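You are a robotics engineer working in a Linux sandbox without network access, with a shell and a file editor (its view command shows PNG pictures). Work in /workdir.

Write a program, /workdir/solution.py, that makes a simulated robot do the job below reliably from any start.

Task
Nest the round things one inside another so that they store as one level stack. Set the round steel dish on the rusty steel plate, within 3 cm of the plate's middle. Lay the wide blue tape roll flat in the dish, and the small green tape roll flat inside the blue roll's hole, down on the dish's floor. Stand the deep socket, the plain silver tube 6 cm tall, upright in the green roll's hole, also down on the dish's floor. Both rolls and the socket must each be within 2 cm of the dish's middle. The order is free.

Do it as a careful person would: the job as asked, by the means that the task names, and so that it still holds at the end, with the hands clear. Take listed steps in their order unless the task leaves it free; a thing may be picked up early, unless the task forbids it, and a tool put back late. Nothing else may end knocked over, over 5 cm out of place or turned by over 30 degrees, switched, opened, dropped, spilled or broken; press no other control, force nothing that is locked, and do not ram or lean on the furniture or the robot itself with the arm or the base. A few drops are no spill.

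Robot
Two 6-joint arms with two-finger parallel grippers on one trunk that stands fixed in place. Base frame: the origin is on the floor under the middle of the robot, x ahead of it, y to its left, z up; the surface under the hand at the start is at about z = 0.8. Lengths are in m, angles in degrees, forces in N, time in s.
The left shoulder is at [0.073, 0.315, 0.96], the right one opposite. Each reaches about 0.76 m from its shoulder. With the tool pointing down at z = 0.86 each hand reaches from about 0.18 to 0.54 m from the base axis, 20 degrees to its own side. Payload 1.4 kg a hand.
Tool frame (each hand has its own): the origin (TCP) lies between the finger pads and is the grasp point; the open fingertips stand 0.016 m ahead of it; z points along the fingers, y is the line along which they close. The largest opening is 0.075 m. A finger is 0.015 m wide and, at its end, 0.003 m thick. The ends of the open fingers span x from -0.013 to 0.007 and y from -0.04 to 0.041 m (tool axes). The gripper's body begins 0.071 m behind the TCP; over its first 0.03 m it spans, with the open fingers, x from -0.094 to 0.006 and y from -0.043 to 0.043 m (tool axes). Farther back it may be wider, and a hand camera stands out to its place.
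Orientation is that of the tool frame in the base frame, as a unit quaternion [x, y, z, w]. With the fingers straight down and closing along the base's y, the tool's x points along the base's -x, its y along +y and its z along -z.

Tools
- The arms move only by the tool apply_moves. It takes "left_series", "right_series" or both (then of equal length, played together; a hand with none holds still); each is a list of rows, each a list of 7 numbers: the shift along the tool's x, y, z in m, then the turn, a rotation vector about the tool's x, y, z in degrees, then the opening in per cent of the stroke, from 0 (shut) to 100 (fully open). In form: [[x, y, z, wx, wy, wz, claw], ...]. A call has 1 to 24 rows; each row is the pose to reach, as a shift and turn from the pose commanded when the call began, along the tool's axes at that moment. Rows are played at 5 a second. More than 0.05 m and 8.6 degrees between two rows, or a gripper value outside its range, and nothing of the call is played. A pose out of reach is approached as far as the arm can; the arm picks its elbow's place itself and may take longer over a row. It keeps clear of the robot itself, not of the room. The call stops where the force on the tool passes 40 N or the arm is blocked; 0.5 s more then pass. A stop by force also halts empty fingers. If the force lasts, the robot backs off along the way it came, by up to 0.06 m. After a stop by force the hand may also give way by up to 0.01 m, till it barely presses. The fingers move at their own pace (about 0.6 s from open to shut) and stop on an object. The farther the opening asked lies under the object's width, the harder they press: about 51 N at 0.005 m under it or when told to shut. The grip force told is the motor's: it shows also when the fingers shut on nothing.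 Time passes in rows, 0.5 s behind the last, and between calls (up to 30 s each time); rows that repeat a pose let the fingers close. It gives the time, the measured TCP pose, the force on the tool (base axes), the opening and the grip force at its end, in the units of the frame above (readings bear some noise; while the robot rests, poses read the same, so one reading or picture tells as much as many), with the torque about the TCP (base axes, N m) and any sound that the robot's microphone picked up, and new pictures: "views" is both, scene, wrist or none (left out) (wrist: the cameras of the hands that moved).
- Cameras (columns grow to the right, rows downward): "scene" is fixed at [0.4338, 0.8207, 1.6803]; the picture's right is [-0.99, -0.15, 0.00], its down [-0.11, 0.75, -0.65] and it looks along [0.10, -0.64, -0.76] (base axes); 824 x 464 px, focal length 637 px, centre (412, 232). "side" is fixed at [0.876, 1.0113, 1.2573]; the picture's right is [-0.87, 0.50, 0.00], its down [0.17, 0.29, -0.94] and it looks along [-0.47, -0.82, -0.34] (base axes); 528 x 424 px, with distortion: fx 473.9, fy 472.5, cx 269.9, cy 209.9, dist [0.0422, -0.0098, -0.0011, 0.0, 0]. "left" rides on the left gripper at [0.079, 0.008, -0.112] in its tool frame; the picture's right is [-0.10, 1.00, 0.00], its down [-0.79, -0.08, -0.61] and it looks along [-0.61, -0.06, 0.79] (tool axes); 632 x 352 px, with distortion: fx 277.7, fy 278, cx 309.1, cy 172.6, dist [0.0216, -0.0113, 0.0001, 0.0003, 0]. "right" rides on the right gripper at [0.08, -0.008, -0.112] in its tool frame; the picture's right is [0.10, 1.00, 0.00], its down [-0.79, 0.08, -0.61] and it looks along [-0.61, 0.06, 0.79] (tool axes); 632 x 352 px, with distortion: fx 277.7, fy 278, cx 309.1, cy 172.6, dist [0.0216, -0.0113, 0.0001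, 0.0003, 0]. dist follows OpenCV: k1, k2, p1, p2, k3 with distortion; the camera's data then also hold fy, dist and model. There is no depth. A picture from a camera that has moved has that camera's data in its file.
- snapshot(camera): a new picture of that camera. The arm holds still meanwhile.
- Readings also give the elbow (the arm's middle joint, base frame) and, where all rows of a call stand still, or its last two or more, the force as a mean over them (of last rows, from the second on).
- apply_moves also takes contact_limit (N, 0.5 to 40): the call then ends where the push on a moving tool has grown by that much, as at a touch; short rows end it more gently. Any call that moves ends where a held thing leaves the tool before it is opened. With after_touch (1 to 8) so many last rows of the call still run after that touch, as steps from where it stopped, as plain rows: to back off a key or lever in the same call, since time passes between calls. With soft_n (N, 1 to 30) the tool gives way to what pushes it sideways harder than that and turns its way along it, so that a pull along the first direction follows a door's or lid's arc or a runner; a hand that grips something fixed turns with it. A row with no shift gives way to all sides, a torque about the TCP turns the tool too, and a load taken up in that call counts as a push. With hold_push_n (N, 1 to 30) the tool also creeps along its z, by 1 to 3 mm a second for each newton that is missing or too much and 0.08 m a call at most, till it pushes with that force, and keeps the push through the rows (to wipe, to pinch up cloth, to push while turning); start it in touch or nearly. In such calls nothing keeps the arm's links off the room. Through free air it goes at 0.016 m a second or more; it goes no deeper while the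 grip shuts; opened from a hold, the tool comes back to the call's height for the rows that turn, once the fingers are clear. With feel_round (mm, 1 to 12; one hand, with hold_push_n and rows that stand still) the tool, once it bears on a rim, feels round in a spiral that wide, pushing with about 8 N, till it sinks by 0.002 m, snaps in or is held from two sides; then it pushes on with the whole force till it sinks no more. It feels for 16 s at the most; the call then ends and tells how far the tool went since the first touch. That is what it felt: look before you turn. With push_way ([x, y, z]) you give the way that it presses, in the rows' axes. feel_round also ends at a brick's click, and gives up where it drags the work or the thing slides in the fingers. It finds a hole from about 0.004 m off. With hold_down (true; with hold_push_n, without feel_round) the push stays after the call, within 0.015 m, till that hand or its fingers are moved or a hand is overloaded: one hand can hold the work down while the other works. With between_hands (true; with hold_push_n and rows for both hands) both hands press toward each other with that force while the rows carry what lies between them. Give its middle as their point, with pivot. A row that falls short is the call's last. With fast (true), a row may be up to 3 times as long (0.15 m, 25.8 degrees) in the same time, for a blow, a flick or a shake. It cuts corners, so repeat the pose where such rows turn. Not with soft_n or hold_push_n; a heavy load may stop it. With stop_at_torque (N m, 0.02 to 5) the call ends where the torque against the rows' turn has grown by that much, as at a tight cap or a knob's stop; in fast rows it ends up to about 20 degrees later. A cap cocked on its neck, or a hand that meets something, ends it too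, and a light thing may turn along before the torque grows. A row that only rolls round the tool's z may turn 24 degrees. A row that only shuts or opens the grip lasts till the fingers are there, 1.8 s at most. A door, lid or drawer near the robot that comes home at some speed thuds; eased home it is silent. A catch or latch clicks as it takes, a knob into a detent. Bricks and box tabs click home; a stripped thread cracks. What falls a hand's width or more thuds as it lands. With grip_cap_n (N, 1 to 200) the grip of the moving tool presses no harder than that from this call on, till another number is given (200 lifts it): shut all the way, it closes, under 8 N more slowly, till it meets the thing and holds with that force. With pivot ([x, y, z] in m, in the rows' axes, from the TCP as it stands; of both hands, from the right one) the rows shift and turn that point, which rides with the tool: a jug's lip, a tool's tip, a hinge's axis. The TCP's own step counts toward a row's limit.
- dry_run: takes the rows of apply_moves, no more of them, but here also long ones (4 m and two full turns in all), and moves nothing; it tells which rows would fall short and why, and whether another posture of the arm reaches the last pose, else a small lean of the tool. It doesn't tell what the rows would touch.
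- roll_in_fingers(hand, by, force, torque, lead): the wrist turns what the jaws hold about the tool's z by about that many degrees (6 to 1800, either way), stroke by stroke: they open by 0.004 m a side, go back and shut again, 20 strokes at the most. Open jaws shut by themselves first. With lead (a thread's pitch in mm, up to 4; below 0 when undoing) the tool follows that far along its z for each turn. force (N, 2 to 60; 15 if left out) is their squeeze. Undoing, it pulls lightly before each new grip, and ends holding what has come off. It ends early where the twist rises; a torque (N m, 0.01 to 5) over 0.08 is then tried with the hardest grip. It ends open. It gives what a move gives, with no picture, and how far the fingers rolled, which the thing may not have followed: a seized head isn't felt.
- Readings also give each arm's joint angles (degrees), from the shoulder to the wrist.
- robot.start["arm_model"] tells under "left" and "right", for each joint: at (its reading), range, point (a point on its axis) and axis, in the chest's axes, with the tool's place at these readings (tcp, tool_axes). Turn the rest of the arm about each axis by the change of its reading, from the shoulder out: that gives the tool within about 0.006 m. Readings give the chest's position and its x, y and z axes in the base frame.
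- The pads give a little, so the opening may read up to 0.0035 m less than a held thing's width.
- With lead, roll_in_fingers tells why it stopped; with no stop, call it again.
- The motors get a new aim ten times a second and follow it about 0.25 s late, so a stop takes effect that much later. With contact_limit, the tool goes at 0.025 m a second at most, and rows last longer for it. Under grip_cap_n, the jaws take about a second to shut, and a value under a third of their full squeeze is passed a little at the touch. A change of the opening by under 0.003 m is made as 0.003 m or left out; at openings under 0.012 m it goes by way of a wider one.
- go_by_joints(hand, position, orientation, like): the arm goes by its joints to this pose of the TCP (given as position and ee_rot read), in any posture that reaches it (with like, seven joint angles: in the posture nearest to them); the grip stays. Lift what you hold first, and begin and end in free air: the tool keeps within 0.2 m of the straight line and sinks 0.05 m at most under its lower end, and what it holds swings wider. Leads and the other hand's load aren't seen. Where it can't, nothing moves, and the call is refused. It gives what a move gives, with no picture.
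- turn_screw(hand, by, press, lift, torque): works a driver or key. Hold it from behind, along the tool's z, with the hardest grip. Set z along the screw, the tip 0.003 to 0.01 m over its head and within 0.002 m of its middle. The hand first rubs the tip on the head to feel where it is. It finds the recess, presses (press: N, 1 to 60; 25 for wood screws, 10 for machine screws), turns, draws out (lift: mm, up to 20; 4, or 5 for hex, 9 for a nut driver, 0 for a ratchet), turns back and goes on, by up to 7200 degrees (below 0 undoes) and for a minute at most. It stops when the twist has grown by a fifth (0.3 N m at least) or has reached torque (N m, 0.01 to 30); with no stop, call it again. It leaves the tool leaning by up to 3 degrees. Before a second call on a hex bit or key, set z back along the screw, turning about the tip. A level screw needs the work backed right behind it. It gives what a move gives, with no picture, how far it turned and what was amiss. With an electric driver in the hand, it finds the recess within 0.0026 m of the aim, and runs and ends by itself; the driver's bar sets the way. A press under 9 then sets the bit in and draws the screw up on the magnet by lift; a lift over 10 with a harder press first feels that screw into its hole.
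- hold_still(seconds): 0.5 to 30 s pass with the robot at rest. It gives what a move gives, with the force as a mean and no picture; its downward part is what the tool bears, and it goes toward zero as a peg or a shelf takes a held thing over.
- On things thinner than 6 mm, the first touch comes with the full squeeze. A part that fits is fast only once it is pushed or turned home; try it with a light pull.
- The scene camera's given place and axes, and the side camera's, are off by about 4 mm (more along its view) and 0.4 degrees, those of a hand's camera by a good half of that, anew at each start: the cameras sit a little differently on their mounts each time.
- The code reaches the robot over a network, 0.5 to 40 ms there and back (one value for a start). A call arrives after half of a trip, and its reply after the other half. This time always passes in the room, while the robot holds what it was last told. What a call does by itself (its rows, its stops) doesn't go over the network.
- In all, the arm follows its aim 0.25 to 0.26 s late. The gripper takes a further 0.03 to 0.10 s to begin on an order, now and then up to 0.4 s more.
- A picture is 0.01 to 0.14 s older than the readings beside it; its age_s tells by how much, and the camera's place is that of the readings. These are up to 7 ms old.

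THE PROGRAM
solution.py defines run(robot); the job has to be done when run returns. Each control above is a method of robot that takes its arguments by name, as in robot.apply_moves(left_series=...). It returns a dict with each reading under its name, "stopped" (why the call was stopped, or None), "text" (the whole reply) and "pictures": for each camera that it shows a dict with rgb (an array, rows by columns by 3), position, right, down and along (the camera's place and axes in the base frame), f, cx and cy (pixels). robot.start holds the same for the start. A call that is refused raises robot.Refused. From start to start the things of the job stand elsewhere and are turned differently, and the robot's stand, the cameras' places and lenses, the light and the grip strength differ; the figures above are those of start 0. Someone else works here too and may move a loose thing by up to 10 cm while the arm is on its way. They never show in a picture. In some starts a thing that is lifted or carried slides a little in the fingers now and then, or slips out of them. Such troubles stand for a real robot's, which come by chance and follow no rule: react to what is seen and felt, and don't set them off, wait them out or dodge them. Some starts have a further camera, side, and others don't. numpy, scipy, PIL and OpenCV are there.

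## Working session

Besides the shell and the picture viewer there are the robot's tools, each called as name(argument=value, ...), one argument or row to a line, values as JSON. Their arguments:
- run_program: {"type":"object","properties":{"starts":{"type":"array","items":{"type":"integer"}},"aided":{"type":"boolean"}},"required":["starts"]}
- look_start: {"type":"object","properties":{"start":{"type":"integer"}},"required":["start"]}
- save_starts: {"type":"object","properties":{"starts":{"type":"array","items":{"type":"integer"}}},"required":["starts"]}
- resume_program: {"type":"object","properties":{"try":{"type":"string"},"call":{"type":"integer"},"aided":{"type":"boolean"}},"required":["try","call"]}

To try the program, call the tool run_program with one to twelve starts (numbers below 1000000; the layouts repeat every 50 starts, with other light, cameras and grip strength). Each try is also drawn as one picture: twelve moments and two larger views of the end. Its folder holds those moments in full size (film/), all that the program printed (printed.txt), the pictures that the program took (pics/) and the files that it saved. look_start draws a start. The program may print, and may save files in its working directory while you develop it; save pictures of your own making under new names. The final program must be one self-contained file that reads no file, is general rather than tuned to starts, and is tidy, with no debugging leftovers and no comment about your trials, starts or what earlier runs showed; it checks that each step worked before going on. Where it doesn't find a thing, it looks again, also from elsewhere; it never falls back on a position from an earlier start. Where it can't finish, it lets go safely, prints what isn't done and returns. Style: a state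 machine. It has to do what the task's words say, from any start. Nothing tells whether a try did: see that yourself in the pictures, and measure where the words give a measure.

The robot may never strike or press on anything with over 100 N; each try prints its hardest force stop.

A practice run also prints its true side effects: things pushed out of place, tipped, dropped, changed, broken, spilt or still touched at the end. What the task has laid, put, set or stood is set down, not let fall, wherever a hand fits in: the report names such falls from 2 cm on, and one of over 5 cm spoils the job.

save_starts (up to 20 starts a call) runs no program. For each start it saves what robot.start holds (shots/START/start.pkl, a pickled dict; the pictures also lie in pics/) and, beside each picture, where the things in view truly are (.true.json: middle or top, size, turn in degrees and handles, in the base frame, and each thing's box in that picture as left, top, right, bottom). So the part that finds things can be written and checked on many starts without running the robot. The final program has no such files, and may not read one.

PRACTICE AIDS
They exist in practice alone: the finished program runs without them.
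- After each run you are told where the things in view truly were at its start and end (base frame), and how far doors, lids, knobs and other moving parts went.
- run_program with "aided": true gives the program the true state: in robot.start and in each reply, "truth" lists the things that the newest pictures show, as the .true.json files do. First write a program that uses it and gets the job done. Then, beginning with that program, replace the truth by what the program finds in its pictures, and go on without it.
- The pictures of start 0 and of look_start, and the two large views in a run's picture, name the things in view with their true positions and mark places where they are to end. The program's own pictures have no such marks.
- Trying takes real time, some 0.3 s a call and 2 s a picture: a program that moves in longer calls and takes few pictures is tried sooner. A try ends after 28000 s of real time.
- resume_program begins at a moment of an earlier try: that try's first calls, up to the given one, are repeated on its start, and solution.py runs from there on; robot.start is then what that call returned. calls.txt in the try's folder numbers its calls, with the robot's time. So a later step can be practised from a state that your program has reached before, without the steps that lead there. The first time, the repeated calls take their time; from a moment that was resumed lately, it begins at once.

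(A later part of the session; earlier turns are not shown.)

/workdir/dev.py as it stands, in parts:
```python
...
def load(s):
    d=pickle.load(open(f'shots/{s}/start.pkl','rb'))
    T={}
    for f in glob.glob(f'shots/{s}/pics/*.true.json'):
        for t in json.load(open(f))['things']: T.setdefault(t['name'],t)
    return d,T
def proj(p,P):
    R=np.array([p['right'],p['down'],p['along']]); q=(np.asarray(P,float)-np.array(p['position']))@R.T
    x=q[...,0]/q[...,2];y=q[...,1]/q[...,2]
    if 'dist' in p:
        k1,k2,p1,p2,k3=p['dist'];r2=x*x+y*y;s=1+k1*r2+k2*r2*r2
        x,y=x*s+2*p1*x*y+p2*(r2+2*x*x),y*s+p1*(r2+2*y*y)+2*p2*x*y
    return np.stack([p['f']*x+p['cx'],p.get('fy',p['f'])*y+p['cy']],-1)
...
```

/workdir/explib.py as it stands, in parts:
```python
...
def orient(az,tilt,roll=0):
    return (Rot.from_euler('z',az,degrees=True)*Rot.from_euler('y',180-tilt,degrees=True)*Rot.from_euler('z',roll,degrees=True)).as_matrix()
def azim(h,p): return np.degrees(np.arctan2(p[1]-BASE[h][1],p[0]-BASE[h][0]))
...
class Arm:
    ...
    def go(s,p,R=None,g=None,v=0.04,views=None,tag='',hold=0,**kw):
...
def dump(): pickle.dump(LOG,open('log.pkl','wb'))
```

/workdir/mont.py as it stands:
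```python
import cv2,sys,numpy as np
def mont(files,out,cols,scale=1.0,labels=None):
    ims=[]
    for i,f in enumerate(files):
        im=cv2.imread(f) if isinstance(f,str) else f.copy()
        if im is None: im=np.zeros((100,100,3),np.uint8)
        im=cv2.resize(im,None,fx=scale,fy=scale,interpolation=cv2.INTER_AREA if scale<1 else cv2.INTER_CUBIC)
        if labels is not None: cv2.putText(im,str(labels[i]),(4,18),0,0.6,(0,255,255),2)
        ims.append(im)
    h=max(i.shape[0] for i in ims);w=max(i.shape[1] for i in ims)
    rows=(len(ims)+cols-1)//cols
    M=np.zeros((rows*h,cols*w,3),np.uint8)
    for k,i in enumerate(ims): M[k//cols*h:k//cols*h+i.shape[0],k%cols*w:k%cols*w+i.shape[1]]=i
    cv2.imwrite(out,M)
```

View /workdir/v/a.png

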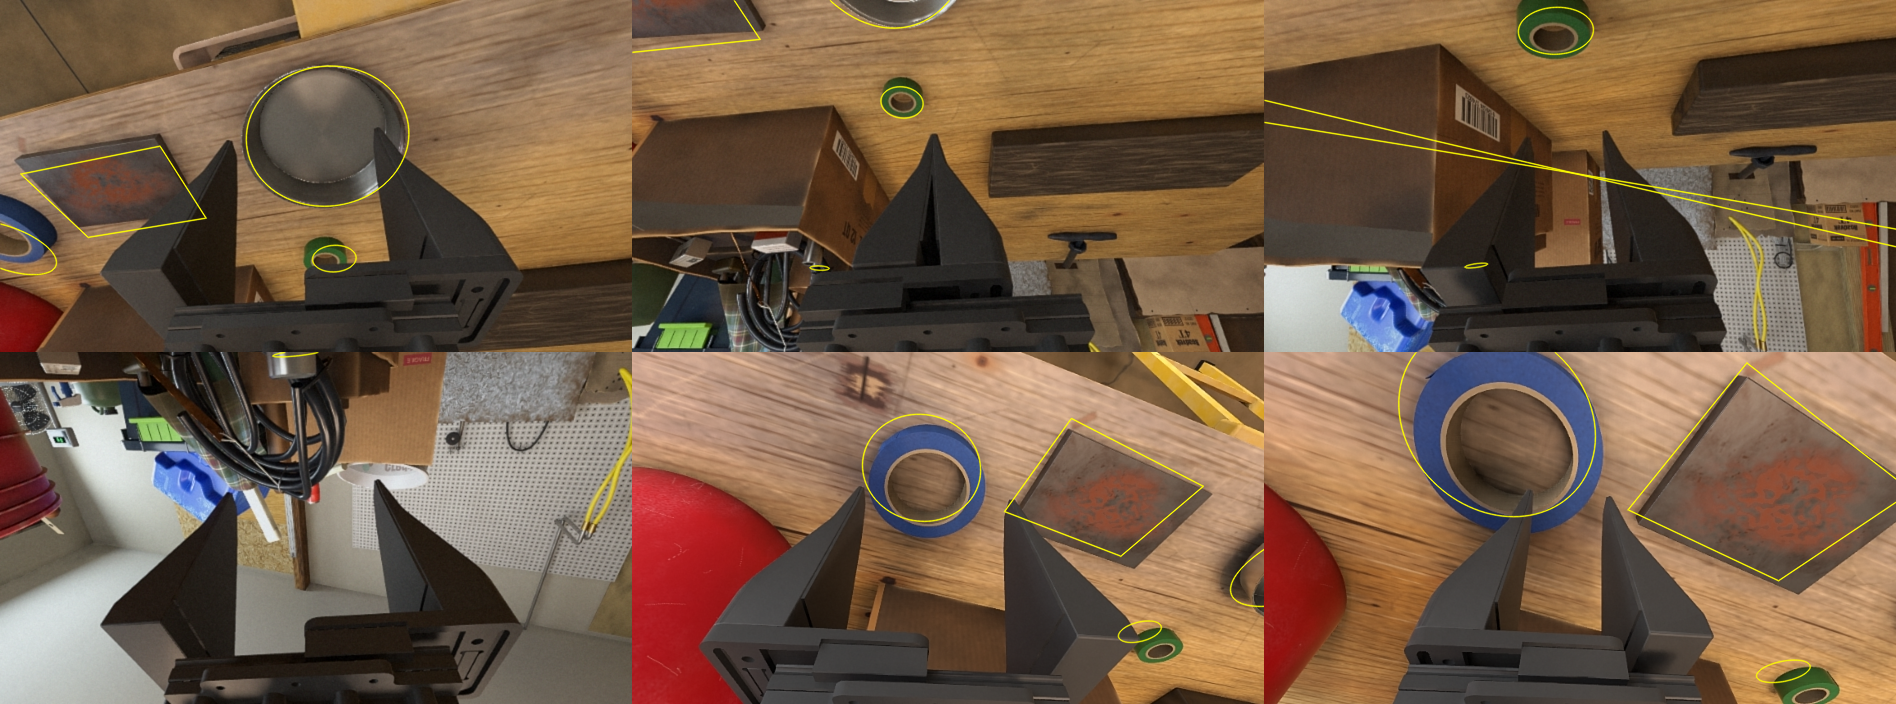

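View /workdir/v/b.png

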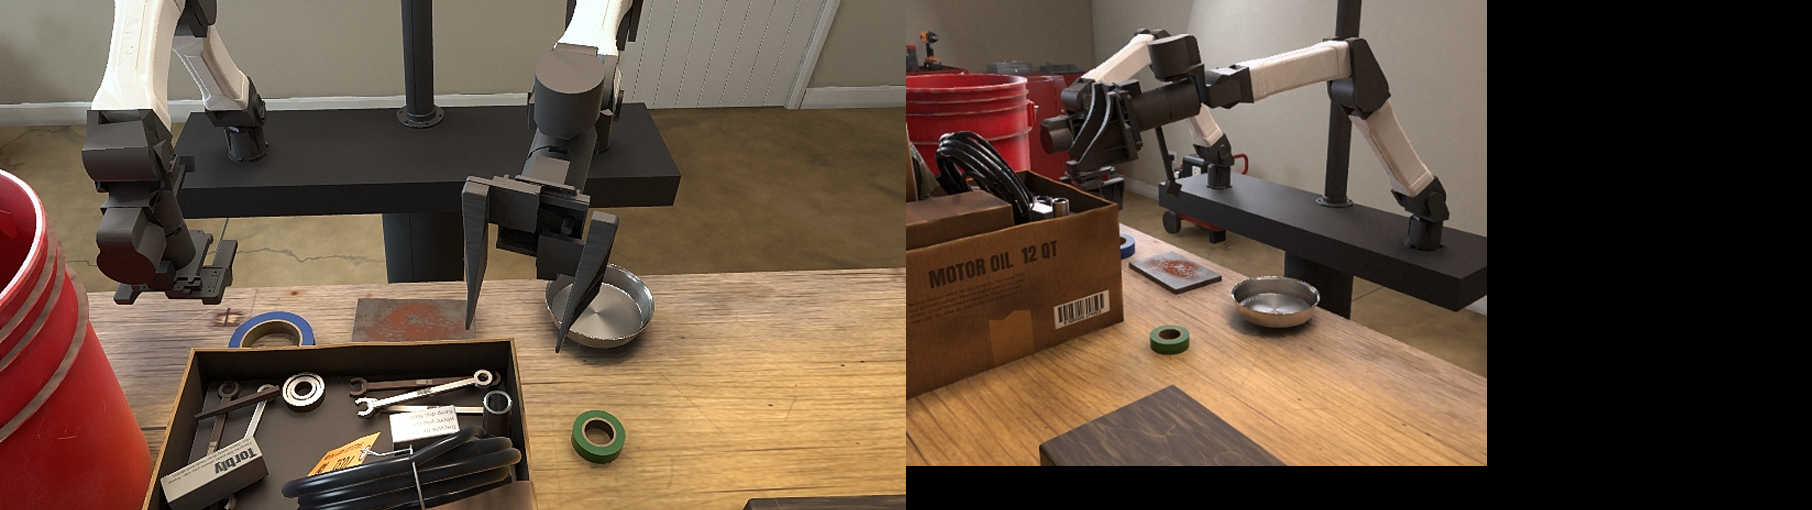

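```bash
cd /workdir; cat > kin.py <<'E'
import numpy as np
from scipy.spatial.transform import Rotation as Rot
def Rx(a): c,s=np.cos(a),np.sin(a); return np.array([[1,0,0],[0,c,-s],[0,s,c]])
def Ry(a): c,s=np.cos(a),np.sin(a); return np.array([[c,0,s],[0,1,0],[-s,0,c]])
def Rz(a): c,s=np.cos(a),np.sin(a); return np.array([[c,-s,0],[s,c,0],[0,0,1]])
SGN={'left':-1,'right':1}
KP=np.array([0.06,0.3,0.96,0.02,0.264,0.245,0.06,0.0739,0.1666,0.0445,0,0,0,0,0,0,0,0,0,0])
def fk(h,q,K=KP,frames=False):
    s=SGN[h];q=np.radians(q)+K[10:16]
    R=Rz(s*q[0]);p0=np.array([K[0],-s*K[1],K[2]]);p=p0+R@[K[3],0,0];F=[(p0,R[:,2]*s),(p,R[:,1])]
    R=R@Ry(q[1]);p=p+R@[0,0,K[4]];F.append((p,R[:,1]))
    R=R@Ry(q[2]);p=p+R@[-K[6],0,K[5]];F.append((p,R[:,1]))
    R=R@Ry(q[3]);p=p+R@[K[16],s*K[17],K[7]];F.append((p,R[:,0]*s))
    R=R@Rx(s*(q[4]-np.pi/2));F.append((p,R[:,2]*s))
    R=R@Rz(s*q[5]);p=p+R@[K[9],s*K[18],K[8]]
    return (p,R,F) if frames else (p,R)
def q6(d,h): q=d[h+'_joint angles']; return np.array(q[:2]+q[3:])
E
python3 - <<'E'
from dev import *
from kin import *
from scipy.optimize import least_squares
np.set_printoptions(precision=4,suppress=True,linewidth=160)
D=[x[4] for x in pickle.load(open('runs/003_start1/log.pkl','rb'))]+[load(s)[0] for s in range(40)]
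def res(K):
    o=[]
    for d in D:
        for h in SGN:
            p,R=fk(h,q6(d,h),K); o+=list((p-d[h+'_position'])*1000)+list(Rot.from_matrix(R@Rot.from_quat(d[h+'_ee_rot']).as_matrix().T).as_rotvec(degrees=True)*3)
    return np.r_[o,(K-KP)*300]
print(np.abs(res(KP)).max(),res(KP).std())
r=least_squares(res,KP);print(r.x,r.fun.std())
E
```

```text
Traceback (most recent call last):
  File "<stdin>", line 12, in <module>
  File "<stdin>", line 10, in res
  File "/workdir/kin.py", line 17, in q6
    def q6(d,h): q=d[h+'_joint angles']; return np.array(q[:2]+q[3:])
                   ~^^^^^^^^^^^^^^^^^^^
KeyError: 'left_joint angles'
```

```bash
cd /workdir; cat > fitk.py <<'E'
from dev import *
from kin import *
from scipy.optimize import least_squares
np.set_printoptions(precision=4,suppress=True,linewidth=160)
D=[x[4] for f in glob.glob('runs/*/log.pkl') for x in pickle.load(open(f,'rb'))]+[load(s)[0] for s in range(40)]
print([list(d) for d in D if 'left_position' not in d][:1])
D=[d for d in D if 'left_joint angles' in d]
def res(K):
    o=[]
    for d in D:
        for h in SGN:
            p,R=fk(h,q6(d,h),K); o+=list((p-d[h+'_position'])*1000)+list(Rot.from_matrix(R@Rot.from_quat(d[h+'_ee_rot']).as_matrix().T).as_rotvec(degrees=True)*3)
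    return np.r_[o,(K-KP)*300]
print(np.abs(res(KP)).max(),res(KP).std())
r=least_squares(res,KP);print(r.x,r.fun.std())
E
python3 fitk.py
```

```text
[['stopped', 'text', 'taken', 'truth', 'pictures']]
1.1777985711023398 0.2629868270380276
[ 0.0598  0.2999  0.9602  0.0202  0.264   0.2451  0.06    0.0738  0.1667  0.0438 -0.0003  0.0001 -0.0002 -0.0002  0.     -0.0004  0.0003  0.0001 -0.
  0.    ] 0.18417999913514052
```

```bash
cd /workdir; sed -i 's/0.0739,0.1666,0.0445/0.0738,0.1667,0.0438/' kin.py; cat >> kin.py <<'E'
LO=np.array([-148,-88,2,-88,2,-118.]);HI=np.array([173,118,175,88,178,118.])
def ik(h,p,R):
    s=SGN[h];w=p-R@[KP[9],0,KP[8]];b=np.array([KP[0],-s*KP[1],KP[2]]);w=w-b
    az=np.arctan2(w[1],w[0]);M=Rz(-az)@R
    side=np.arcsin(np.clip(-M[1,2],-1,1));pitch=np.arctan2(M[0,2],M[2,2])%(2*np.pi);roll=np.arctan2(M[1,0],M[1,1])
    r=np.hypot(w[0],w[1])-KP[3]-KP[7]*np.sin(pitch);z=w[2]-KP[7]*np.cos(pitch)
    a,bb=KP[4],np.hypot(KP[5],KP[6]);c=(r*r+z*z-a*a-bb*bb)/(2*a*bb)
    if abs(c)>1: return None
    e=np.arccos(c);q2=np.arctan2(r,z)-np.arctan2(bb*np.sin(e),a+bb*c);q3=e+np.arctan2(KP[6],KP[5])
    return np.degrees([s*az,q2,q3,pitch-q2-q3,np.pi/2+s*side,s*roll])
def ok(q,m=2): return q is not None and (q>LO+m).all() and (q<HI-m).all()
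E
python3 - <<'E'
from dev import *
from kin import *
np.set_printoptions(precision=2,suppress=True,linewidth=160)
for h in SGN:
    q=np.array([20,30,80,40,70,33.]);print(ik(h,*fk(h,q)))
for tag,h,p,R,d in pickle.load(open('runs/003_start1/log.pkl','rb')):
    if p is not None: print(tag,ik(h,p,R),q6(d,h)-ik(h,p,R),d[h+'_contact_force'])
E
cat > e2.py <<'E'
def run(robot):
    tr=robot.start['truth'];tr=tr['things'] if isinstance(tr,dict) else tr
    T={t['name']:np.array(t['centre']) for t in tr}
    so=T['deep socket'];rng=np.random.default_rng(int(so[0]*1e4+T['steel plate'][1]*1e3))
    A={h:Arm(robot,h) for h in('left','right')}
    def clear(h,p,R):
        for v in ([0,0,.016],[-.1,.05,-.07],[-.1,-.05,-.07],[-.14,0,-.16],[.1,0,-.112]):
            w=p+R@v
            if w[2]<0.875: return False
            if w[0]>so[0]-0.085-0.04 and w[1]<so[1]+0.08 and w[2]<1.06: return False
            if np.hypot(*(w-so-[-0.044,-0.515,0])[:2])<0.22: return False
            if w[0]<0.2 and w[2]<0.98: return False
        return True
    for h in('left','right'):
        a=A[h];sg=1 if h=='left' else -1
        if h=='left':
            o=A['right'];o.go([0.27,-0.32,0.99],orient(0,0))
        else:
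            o=A['left'];o.go([0.35,0.3,1.0],orient(0,10));o.go([0.25,0.55,1.0],orient(50,0))
        a.go(a.p+[0,0,0.09],tag='up')
        n=0
        while n<(22 if h=='left' else 14):
            p=np.array([rng.uniform(.25,.62),sg*rng.uniform(-0.03,.38),rng.uniform(.885,1.03)])
            R=orient(azim(h,p),rng.uniform(-10,40),0)@Rx(np.radians(rng.uniform(-20,20)))@Rz(np.radians(rng.uniform(-50,50)))
            good=True
            w=Rot.from_matrix(a.cR.T@R).as_rotvec()
            for k in np.linspace(0.1,1,10):
                pk=a.cp+(p-a.cp)*k;Rk=a.cR@Rot.from_rotvec(w*k).as_matrix()
                good=good and ok(ik(h,pk,Rk),3) and (clear(h,pk,Rk) or (n==0 and k<0.5))
            if not good: continue
            cam=p+R@[.079,0,-.112];al=R@[-.61,0,.79];vis=0
            for nme in('steel parts dish','steel plate','masking tape','insulating tape'):
                v=R.T@(T[nme]-cam);z=v@[-.61,0,.79];x=v[1]/z;y=v@[-.79,0,-.61]/z
                vis+=z>0 and abs(x)<0.95 and -0.55<y<0.25
            if vis<2: continue
            a.go(p,R,g=0,views='wrist',tag='cal');n+=1
        p=np.array([0.42,sg*0.18,0.9]) if so[0]>0.7 else np.array([0.33,sg*0.18,0.9])
        a.go(a.cp+[0,0,0.03]);a.go(p,orient(azim(h,p),25),tag='pre')
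        q=ik(h,a.cp,a.cR)
        for k in [1]*7+[-1]*10+[2]*4+[-4]*2+[6]:
            q=q+k*0.3*np.array([1,1,-1,1,1,1]);a.go(*fk(h,q),tag='step',views='wrist' if h=='left' and so[0]>0.75 else None)
        a.go(a.cp,tag='still',hold=6)
        a.go(a.cp+[0,0,0.08])
    dump()
E
cat explib.py kin.py e2.py > solution.py
```

```text
[20. 30. 80. 40. 70. 33.]
[20. 30. 80. 40. 70. 33.]
up [-0.33 25.27 67.79 86.71 90.34 -0.33] [ 0.03 -0.27  0.41 -0.21  0.06  0.03] [-5.6, 0.1, -3.2]
dish1 [10.65 17.81 90.69 71.5  90.    0.  ] [ 0.05  0.49  0.01 -0.1   0.2   0.1 ] [6.1, -0.7, 1.0]
dish2 [ 10.65  20.37 101.16  58.47  90.     0.  ] [ 0.15 -0.27 -0.56  0.23  0.1   0.1 ] [-0.9, -0.6, 2.5]
survey [ 2.94 20.24 64.25 75.52 90.    0.  ] [ 0.26  0.26 -0.85  0.48  0.4  -0.1 ] [-8.2, -0.3, -6.1]
green1 [  8.86  19.43 102.33  13.24  90.     0.  ] [-0.36 -0.53 -1.33  1.16  0.   -0.  ] [-0.5, 1.1, 4.0]
s0 [ 5.83 10.95 72.15 36.9  90.    0.  ] [ 0.47 -0.15  1.35 -0.8   0.3  -0.  ] [-1.3, -0.2, -3.7]
s1 [19.65 39.63 37.23 33.13 90.   -0.  ] [ 0.05 -0.83  1.27 -0.93  0.6   0.2 ] [-12.5, 3.7, -7.9]
s2 [19.6  35.94 64.37 -0.31 90.   -0.  ] [ 0.2   1.26 -0.87  0.61  0.4   0.2 ] [4.3, -0.7, 0.4]
back [ 6.48 15.2  65.79 59.01 90.   -0.  ] [ 0.12  0.8   0.21 -0.21  0.2   0.4 ] [-1.1, -0.1, -3.5]
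back [ 8.37 26.86 66.64 86.51 90.   -0.  ] [-0.37  0.04 -1.04  0.09 -0.1  -0.1 ] [4.1, -0.6, 3.3]
plate [40.46 38.9  59.17 81.94 90.   -0.  ] [-0.26 -1.    1.23 -0.24 -0.1   0.4 ] [-8.2, 6.9, -3.4]
back [-9.78 14.72 83.31 81.97 90.   -0.  ] [ 0.58 -0.22  0.69 -0.37  0.4   0.7 ] [-4.9, -0.2, -3.3]
blue1 [14.82 32.81 68.99 78.2  90.   -0.  ] [ 0.08 -0.31 -0.09  0.   -0.1   0.5 ] [-2.4, -1.4, -0.9]
blue2 [19.15 50.94 56.42 72.64 90.   -0.  ] [-0.05 -1.34  1.48 -0.74  0.    0.4 ] [-9.9, -4.0, -1.4]
```

run_program(
  starts=[0,3,4,13],
  aided=true,
)

```text
start 0: the simulator could not run this start; take another

start 3: the simulator could not run this start; take another

start 4: the simulator could not run this start; take another

start 13: the simulator could not run this start; take another
```

```bash
cd /workdir; ls runs runs/*; cat > mock.py <<'E'
import pickle,sys,json,numpy as np,time
from dev import load
from scipy.spatial.transform import Rotation as Rot
class Robot:
    class Refused(Exception): pass
    def __init__(s,n):
        s.start,T=load(n);s.start['truth']=list(T.values());s.n=0
    def apply_moves(s,**k):
        s.n+=1;return dict(s.start)
import solution,io,contextlib,signal
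for n in (0,3,4,13):
    r=Robot(n);t=time.time();signal.alarm(60)
    with contextlib.redirect_stdout(io.StringIO()): solution.run(r)
    print(n,r.n,time.time()-t)
E
python3 mock.py; python3 -c "
import pickle
print(type(pickle.load(open('runs/003_start1/log.pkl','rb'))[0][4]['truth']))"
```

```text
runs:
003_start1
004_start0
004_start13
004_start3
004_start4

runs/003_start1:
calls.txt
film
film.png
log.pkl
pics
printed.txt
solution.py

runs/004_start0:
pics
printed.txt
solution.py

runs/004_start13:
pics
printed.txt
solution.py

runs/004_start3:
pics
printed.txt
solution.py

runs/004_start4:
pics
printed.txt
solution.py
0 97 0.10341095924377441
3 97 0.12433600425720215
4 97 0.13153934478759766
13 97 0.12223935127258301
<class 'list'>
```

```bash
cd /workdir; for s in 0 3 4 13; do ls -la --time-style=full-iso runs/004_start$s runs/004_start$s/pics | head -14; ls runs/004_start$s/pics | wc -l; wc runs/004_start$s/printed.txt; tail -n 3 runs/004_start$s/printed.txt; done; ps aux | head -20
```

```text
runs/004_start0:
total 36
drwxr-xr-x 4 agent agent 4096 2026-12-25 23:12:47.818664239 +0000 .
drwxr-xr-x 7 agent agent 4096 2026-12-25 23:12:48.818664281 +0000 ..
drwxr-xr-x 2 agent agent 4096 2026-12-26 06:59:27.827845233 +0000 .link
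drwxr-xr-x 2 agent agent 4096 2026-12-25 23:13:27.665057303 +0000 pics
-rw-r--r-- 1 agent agent 9276 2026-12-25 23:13:29.998666018 +0000 printed.txt
-rw-r--r-- 1 agent agent 5843 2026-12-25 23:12:47.252100737 +0000 solution.py

runs/004_start0/pics:
total 15064
drwxr-xr-x 2 agent agent   4096 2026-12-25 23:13:27.665057303 +0000 .
drwxr-xr-x 4 agent agent   4096 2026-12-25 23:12:47.818664239 +0000 ..
-rw-r--r-- 1 agent agent    276 1970-01-01 00:00:00.000000000 +0000 000_left.json
100
  55 1744 9276 runs/004_start0/printed.txt
 left t 70.2 cmd [0.35 0.3  1.  ] err mm [ 1.  -1.  -2.3] deg [0.33 0.71 0.14] F [-0.8, -0.3, -2.1] w 0.0 q [0.3, 5.2, 0.0, 94.3, 71.2, 90.4, 0.4] 
 left t 72.2 cmd [0.25 0.55 1.  ] err mm [-0.2 -1.4  2.2] deg [ 0.09 -0.46 -0.31] F [-2.6, -5.0, -3.1] w 0.0 q [-52.4, 18.8, 0.0, 77.5, 83.4, 89.7, -2.7] 
up right t 73.1 cmd [ 0.2733 -0.3198  1.079 ] err mm [ -2.9   0.2 -45.4] deg [-0.   -0.23  0.23] F [-1.6, -1.2, -0.7] w 0.0751 q [-4.4, -2.8, 0.0, 95.1, 87.5, 90.0, -4.6] 
runs/004_start3:
total 36
drwxr-xr-x 4 agent agent 4096 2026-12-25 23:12:48.678664275 +0000 .
drwxr-xr-x 7 agent agent 4096 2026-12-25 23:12:48.818664281 +0000 ..
drwxr-xr-x 2 agent agent 4096 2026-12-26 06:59:28.659845268 +0000 .link
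drwxr-xr-x 2 agent agent 4096 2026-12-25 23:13:12.712315968 +0000 pics
-rw-r--r-- 1 agent agent 9293 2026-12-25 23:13:21.850665675 +0000 printed.txt
-rw-r--r-- 1 agent agent 5843 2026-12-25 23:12:48.324142014 +0000 solution.py

runs/004_start3/pics:
total 8352
drwxr-xr-x 2 agent agent   4096 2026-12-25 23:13:12.712315968 +0000 .
drwxr-xr-x 4 agent agent   4096 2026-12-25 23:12:48.678664275 +0000 ..
-rw-r--r-- 1 agent agent    275 1970-01-01 00:00:00.000000000 +0000 000_left.json
52
  55 1740 9293 runs/004_start3/printed.txt
 left t 69.6 cmd [0.35 0.3  1.  ] err mm [ 0.1  2.7 -2.3] deg [0.08 0.24 0.35] F [1.9, -1.3, 1.1] w 0.0 q [-0.5, 4.6, 0.0, 94.9, 70.8, 90.0, -0.2] 
 left t 71.5 cmd [0.25 0.55 1.  ] err mm [-1.1 -1.  -1.1] deg [ 0.04 -0.36 -0.31] F [-4.4, -6.7, -4.5] w 0.0 q [-52.6, 18.8, 0.0, 78.2, 82.7, 89.6, -2.9] 
up right t 72.5 cmd [ 0.2731 -0.3187  1.0791] err mm [ -3.5  -0.3 -45.7] deg [ 0.    0.   -0.23] F [-2.8, -0.3, -3.0] w 0.0749 q [-4.3, -2.8, 0.0, 95.1, 87.7, 90.0, -4.1] 
runs/004_start4:
total 36
drwxr-xr-x 4 agent agent 4096 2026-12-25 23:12:49.150664295 +0000 .
drwxr-xr-x 7 agent agent 4096 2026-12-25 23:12:48.818664281 +0000 ..
drwxr-xr-x 2 agent agent 4096 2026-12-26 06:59:29.131845288 +0000 .link
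drwxr-xr-x 2 agent agent 4096 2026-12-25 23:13:11.019954627 +0000 pics
-rw-r--r-- 1 agent agent 9273 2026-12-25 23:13:20.574665621 +0000 printed.txt
-rw-r--r-- 1 agent agent 5843 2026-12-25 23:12:48.822976671 +0000 solution.py

runs/004_start4/pics:
total 8780
drwxr-xr-x 2 agent agent   4096 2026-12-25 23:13:11.019954627 +0000 .
drwxr-xr-x 4 agent agent   4096 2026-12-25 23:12:49.150664295 +0000 ..
-rw-r--r-- 1 agent agent    276 1970-01-01 00:00:00.000000000 +0000 000_left.json
52
  55 1756 9273 runs/004_start4/printed.txt
 left t 64.0 cmd [0.35 0.3  1.  ] err mm [ 1.3  1.3 -1.5] deg [0.08 0.02 0.35] F [1.0, -0.4, 0.0] w 0.0 q [-0.2, 4.7, 0.0, 94.6, 70.7, 90.2, 0.1] 
 left t 65.9 cmd [0.25 0.55 1.  ] err mm [3.7 0.6 1.1] deg [ 0.04 -0.36 -0.56] F [-4.6, -6.0, -3.1] w 0.0 q [-52.1, 19.8, 0.0, 76.4, 83.5, 89.7, -2.7] 
up right t 66.8 cmd [ 0.27   -0.3218  1.0829] err mm [ -1.3  -0.4 -49.6] deg [ 0.23 -0.11 -0.23] F [-2.9, -0.2, -2.4] w 0.075 q [-5.2, -3.1, 0.0, 95.4, 87.6, 89.8, -5.0] 
runs/004_start13:
total 36
drwxr-xr-x 4 agent agent 4096 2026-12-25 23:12:48.394664263 +0000 .
drwxr-xr-x 7 agent agent 4096 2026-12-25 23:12:48.818664281 +0000 ..
drwxr-xr-x 2 agent agent 4096 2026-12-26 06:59:28.379845256 +0000 .link
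drwxr-xr-x 2 agent agent 4096 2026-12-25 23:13:11.118870108 +0000 pics
-rw-r--r-- 1 agent agent 9278 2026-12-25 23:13:20.086665600 +0000 printed.txt
-rw-r--r-- 1 agent agent 5843 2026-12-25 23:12:48.064634448 +0000 solution.py

runs/004_start13/pics:
total 7880
drwxr-xr-x 2 agent agent   4096 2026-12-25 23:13:11.118870108 +0000 .
drwxr-xr-x 4 agent agent   4096 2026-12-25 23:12:48.394664263 +0000 ..
-rw-r--r-- 1 agent agent    275 1970-01-01 00:00:00.000000000 +0000 000_left.json
52
  55 1750 9278 runs/004_start13/printed.txt
 left t 66.4 cmd [0.35 0.3  1.  ] err mm [ 0.4 -2.4 -0.2] deg [-0.12 -0.33  0.1 ] F [-6.8, 0.4, -3.4] w 0.0 q [0.4, 4.2, 0.0, 94.8, 70.7, 90.0, 0.5] 
 left t 68.3 cmd [0.25 0.55 1.  ] err mm [-4.4 -1.4 -2.2] deg [ 0.19 -0.42 -0.2 ] F [-3.8, -6.0, -4.7] w 0.0 q [-52.9, 18.0, 0.0, 79.5, 82.1, 89.7, -3.1] 
up right t 69.3 cmd [ 0.2689 -0.322   1.0789] err mm [ -0.9   0.1 -45.5] deg [-0.34  0.    0.11] F [-1.6, -0.1, -2.6] w 0.0749 q [-4.7, -3.1, 0.0, 95.4, 87.7, 90.3, -4.9] 
USER       PID %CPU %MEM    VSZ   RSS TTY      STAT START   TIME COMMAND
root         1  0.2  0.3  64676 12816 ?        S<Ll Dec25   1:20 /process_api --firecracker-init --addr 0.0.0.0:2024 --max-ws-buffer-size 32768 --block-local-connections --log-vsock-port 5002 --control-vsock-port 5001 --listen-vsock-port 2024 --tcp-readiness-only --auth-required
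root         2  0.0  0.0      0     0 ?        S    Dec25   0:00 [kthreadd]
root         3  0.0  0.0      0     0 ?        S    Dec25   0:00 [pool_workqueue_release]
root         4  0.0  0.0      0     0 ?        I<   Dec25   0:00 [kworker/R-rcu_gp]
root         5  0.0  0.0      0     0 ?        I<   Dec25   0:00 [kworker/R-sync_wq]
root         6  0.0  0.0      0     0 ?        I<   Dec25   0:00 [kworker/R-kvfree_rcu_reclaim]
root         7  0.0  0.0      0     0 ?        I<   Dec25   0:00 [kworker/R-slub_flushwq]
root         8  0.0  0.0      0     0 ?        I<   Dec25   0:00 [kworker/R-netns]
root        10  0.0  0.0      0     0 ?        I<   Dec25   0:00 [kworker/0:0H-kblockd]
root        12  0.0  0.0      0     0 ?        I    Dec25   0:00 [kworker/u8:0-ext4-rsv-conversion]
root        13  0.0  0.0      0     0 ?        I<   Dec25   0:00 [kworker/R-mm_percpu_wq]
root        14  0.0  0.0      0     0 ?        S    Dec25   0:00 [ksoftirqd/0]
root        15  0.0  0.0      0     0 ?        I    Dec25   0:01 [rcu_preempt]
root        16  0.0  0.0      0     0 ?        S    Dec25   0:00 [rcu_exp_par_gp_kthread_worker/0]
root        17  0.0  0.0      0     0 ?        S    Dec25   0:00 [rcu_exp_gp_kthread_worker]
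root        18  0.0  0.0      0     0 ?        S    Dec25   0:00 [migration/0]
root        19  0.0  0.0      0     0 ?        I<   Dec25   0:00 [kworker/R-vmap_drain]
root        20  0.0  0.0      0     0 ?        I<   Dec25   0:00 [kworker/R-vmap_drain_helpers]
root        21  0.0  0.0      0     0 ?        S    Dec25   0:00 [cpuhp/0]
```

```bash
cd /workdir
cat > watchdog.py <<'E'
import os as _os, threading as _th
_t=_th.Timer(900,lambda:(print('WATCHDOG',flush=True),_os._exit(3)));_t.daemon=True;_t.start()
E
cat > parse4.py <<'E'
from dev import *
from kin import *
import re
def parse(run):
    out=[];pics=sorted(glob.glob(run+'/pics/*_left.png'))[1:];k=0
    s=int(run.split('start')[1])
    for l in open(run+'/printed.txt'):
        m=re.match(r'(\w*) (left|right) t (\S+) cmd \[(.*?)\] err mm \[(.*?)\] deg \[(.*?)\] F (\[.*?\]) w (\S+) q (\[.*?\])',l)
        tag,h=m[1],m[2];f=lambda x:np.array(x.split(),float)
        q=eval(m[9]);q=np.array(q[:2]+q[3:]);p,R=fk(h,q);cR=Rot.from_rotvec(f(m[6]),degrees=True).as_matrix().T@R
        e=dict(tag=tag,h=h,q=q,qc=ik(h,f(m[4]),cR),F=eval(m[7]),w=float(m[8]),p=f(m[4])+f(m[5])/1000,R=R)
        if tag=='cal' or (tag=='step' and s==0):
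            pic=json.load(open(pics[k][:-3]+'json'));pic['rgb']=cv2.imread(pics[k])[...,::-1].copy();e['pic']=pic;k+=1
        out.append(e)
    return out
E
python3 - <<'E'
from parse4 import *
np.set_printoptions(precision=2,suppress=True,linewidth=160)
D=parse('runs/004_start0')
for e in D:
    if e['tag'] in('pre','step','still'): print(e['tag'],e['q'],e['q']-e['qc'],e['F'])
E=np.array([np.r_[b['q']-b['qc'],b['qc']-a['qc']] for s in(0,3,4,13) for D in [parse(f'runs/004_start{s}')] for a,b in zip(D,D[1:]) if b['tag']=='cal' and a['qc'] is not None])
for j in range(6):
    for sg in(1,-1):
        m=E[:,6+j]*sg>4;print(j,sg,E[m,j].mean().round(2),E[m,j].std().round(2),m.sum())
E
```

```text
pre [ 18.5  12.3 108.9  33.1  89.5  -0.4] [ 0.08 -0.54 -0.73  0.56 -0.5  -0.51] [1.8, -0.2, 1.3]
step [ 18.7  12.4 109.2  33.   89.9   0.3] [-0.07 -0.86  0.06 -0.06 -0.51 -0.1 ] [-1.5, 1.1, 0.5]
step [ 18.9  12.7 109.2  33.   90.3   0.2] [-0.11 -0.75  0.18 -0.16 -0.2  -0.28] [-2.1, 1.7, -0.2]
step [ 19.2  13.  109.2  33.1  90.6   0.7] [-0.14 -0.69  0.39 -0.25 -0.33 -0.22] [-3.9, 2.5, -0.7]
step [ 19.4  13.5 108.9  33.5  90.7   1.1] [-0.21 -0.57  0.53 -0.3  -0.45 -0.05] [-7.6, 3.7, -2.3]
step [ 19.6  13.5 108.8  33.6  90.8   1.1] [-0.34 -0.87  0.73 -0.52 -0.72 -0.43] [-2.8, 2.3, -0.9]
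step [ 20.1  14.2 108.2  34.4  91.5   1.7] [-0.11 -0.45  0.37  0.07 -0.22  0.02] [-3.6, 1.6, -1.2]
step [ 20.4  14.2 108.2  34.3  91.6   2. ] [-0.08 -0.74  0.66 -0.33 -0.39 -0.1 ] [-3.3, 0.9, 0.0]
step [ 20.3  14.2 108.2  34.3  91.6   2. ] [ 0.05 -0.39  0.27  0.08 -0.29  0.08] [-3.5, 1.1, -1.4]
step [ 20.1  14.2 108.1  34.4  91.5   1.8] [ 0.15 -0.08 -0.12  0.46 -0.04  0.3 ] [-2.8, 0.3, -0.4]
step [ 19.8  14.2 108.2  33.7  91.3   1.5] [ 0.14  0.11 -0.15 -0.13  0.01  0.21] [-0.7, -0.3, 0.1]
step [ 19.6  14.2 108.2  33.7  91.2   1.1] [ 0.28  0.43 -0.49  0.2   0.36  0.33] [0.6, -1.1, -0.5]
step [ 19.2  14.2 108.2  33.7  90.9   1.1] [ 0.17  0.69 -0.73  0.43  0.32  0.53] [2.1, -1.3, -0.8]
step [ 19.   13.8 108.9  33.2  90.6   0.6] [ 0.24  0.63 -0.38  0.3   0.26  0.33] [0.3, -1.3, -0.6]
step [ 18.7  13.8 108.9  33.2  90.5   0.4] [ 0.24  0.92 -0.66  0.58  0.42  0.33] [4.8, -2.3, 0.5]
step [ 18.4  13.5 109.1  33.1  90.3   0.1] [ 0.22  0.97 -0.85  0.88  0.5   0.37] [2.7, -1.1, 0.6]
step [ 18.1  12.9 109.8  32.3  89.7  -0.4] [ 0.25  0.63 -0.38  0.29  0.29  0.25] [3.5, -2.7, 0.8]
step [ 17.9  12.7 109.9  32.3  89.6  -0.6] [ 0.35  0.79 -0.68  0.72  0.51  0.36] [3.7, -2.2, 0.0]
step [ 18.1  12.8 110.   32.1  89.7  -0.5] [-0.05  0.3   0.   -0.07 -0.06 -0.29] [3.4, -0.3, 0.2]
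step [ 18.6  12.8 109.5  33.1  90.1   0.1] [-0.15 -0.31  0.13  0.3  -0.24 -0.23] [1.6, 0.4, 0.1]
step [ 19.3  13.  109.5  33.   90.8   0.9] [-0.01 -0.71  0.72 -0.38 -0.05 -0.01] [0.0, 1.0, -0.6]
step [ 19.7  13.5 108.9  33.6  90.9   1.1] [-0.23 -0.83  0.76 -0.44 -0.59 -0.34] [-2.7, 2.4, -0.7]
step [ 19.1  13.5 109.   33.1  90.4   0.6] [ 0.41  0.36 -0.33  0.26  0.22  0.36] [1.2, -1.2, 0.5]
step [ 17.8  12.7 110.2  32.   89.6  -0.6] [ 0.19  0.78 -0.36  0.38  0.33  0.23] [2.7, -2.7, 0.4]
step [ 19.3  13.  109.3  33.3  90.9   0.7] [-0.03 -0.68  0.48 -0.04 -0.01 -0.27] [-6.5, 3.2, -1.8]
still [ 19.3  13.1 109.3  33.3  90.8   0.7] [-0.03 -0.68  0.62 -0.21 -0.12 -0.25] [-3.7, 3.4, 0.0]
0 1 -0.17 0.28 46
0 -1 0.14 0.24 34
1 1 -0.69 0.36 41
1 -1 0.34 0.47 37
2 1 -0.22 0.72 37
2 -1 0.57 0.77 39
3 1 -0.34 0.49 34
3 -1 0.27 0.46 47
4 1 -0.33 0.21 30
4 -1 0.26 0.19 37
5 1 -0.31 0.29 37
5 -1 0.29 0.24 41
```

```bash
cd /workdir; python3 - <<'E'
from parse4 import *
C={}
for s in (0,3,4,13):
    d,T=load(s)
    for e in parse(f'runs/004_start{s}'):
        if e['tag']!='cal': continue
        p=e['pic']
        for n,r in [('steel parts dish',.075),('insulating tape',.031)]:
            c=np.array(T[n]['centre']);z=(c-p['position'])@np.array(p['along']);uv=proj(p,c);rp=r*277/z
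            if z>0 and rp<uv[0]<632-rp and rp*.7<uv[1]<175: C.setdefault(n,[]).append((z,s,p,uv,rp))
ims=[]
for n in C:
    L=sorted(C[n],key=lambda x:x[0]);print(n,len(L))
    for z,s,p,uv,rp in (L[:8] if 'dish' in n else L[:4]):
        k=200/(rp*1.35);M=np.array([[k,0,200-k*uv[0]],[0,k,200-k*uv[1]]])
        ims.append(cv2.warpAffine(p['rgb'][...,::-1].copy(),M,(400,400),flags=cv2.INTER_CUBIC))
mont(ims,'v/a.png',4,1)
E
```

```text
insulating tape 39
steel parts dish 27
```

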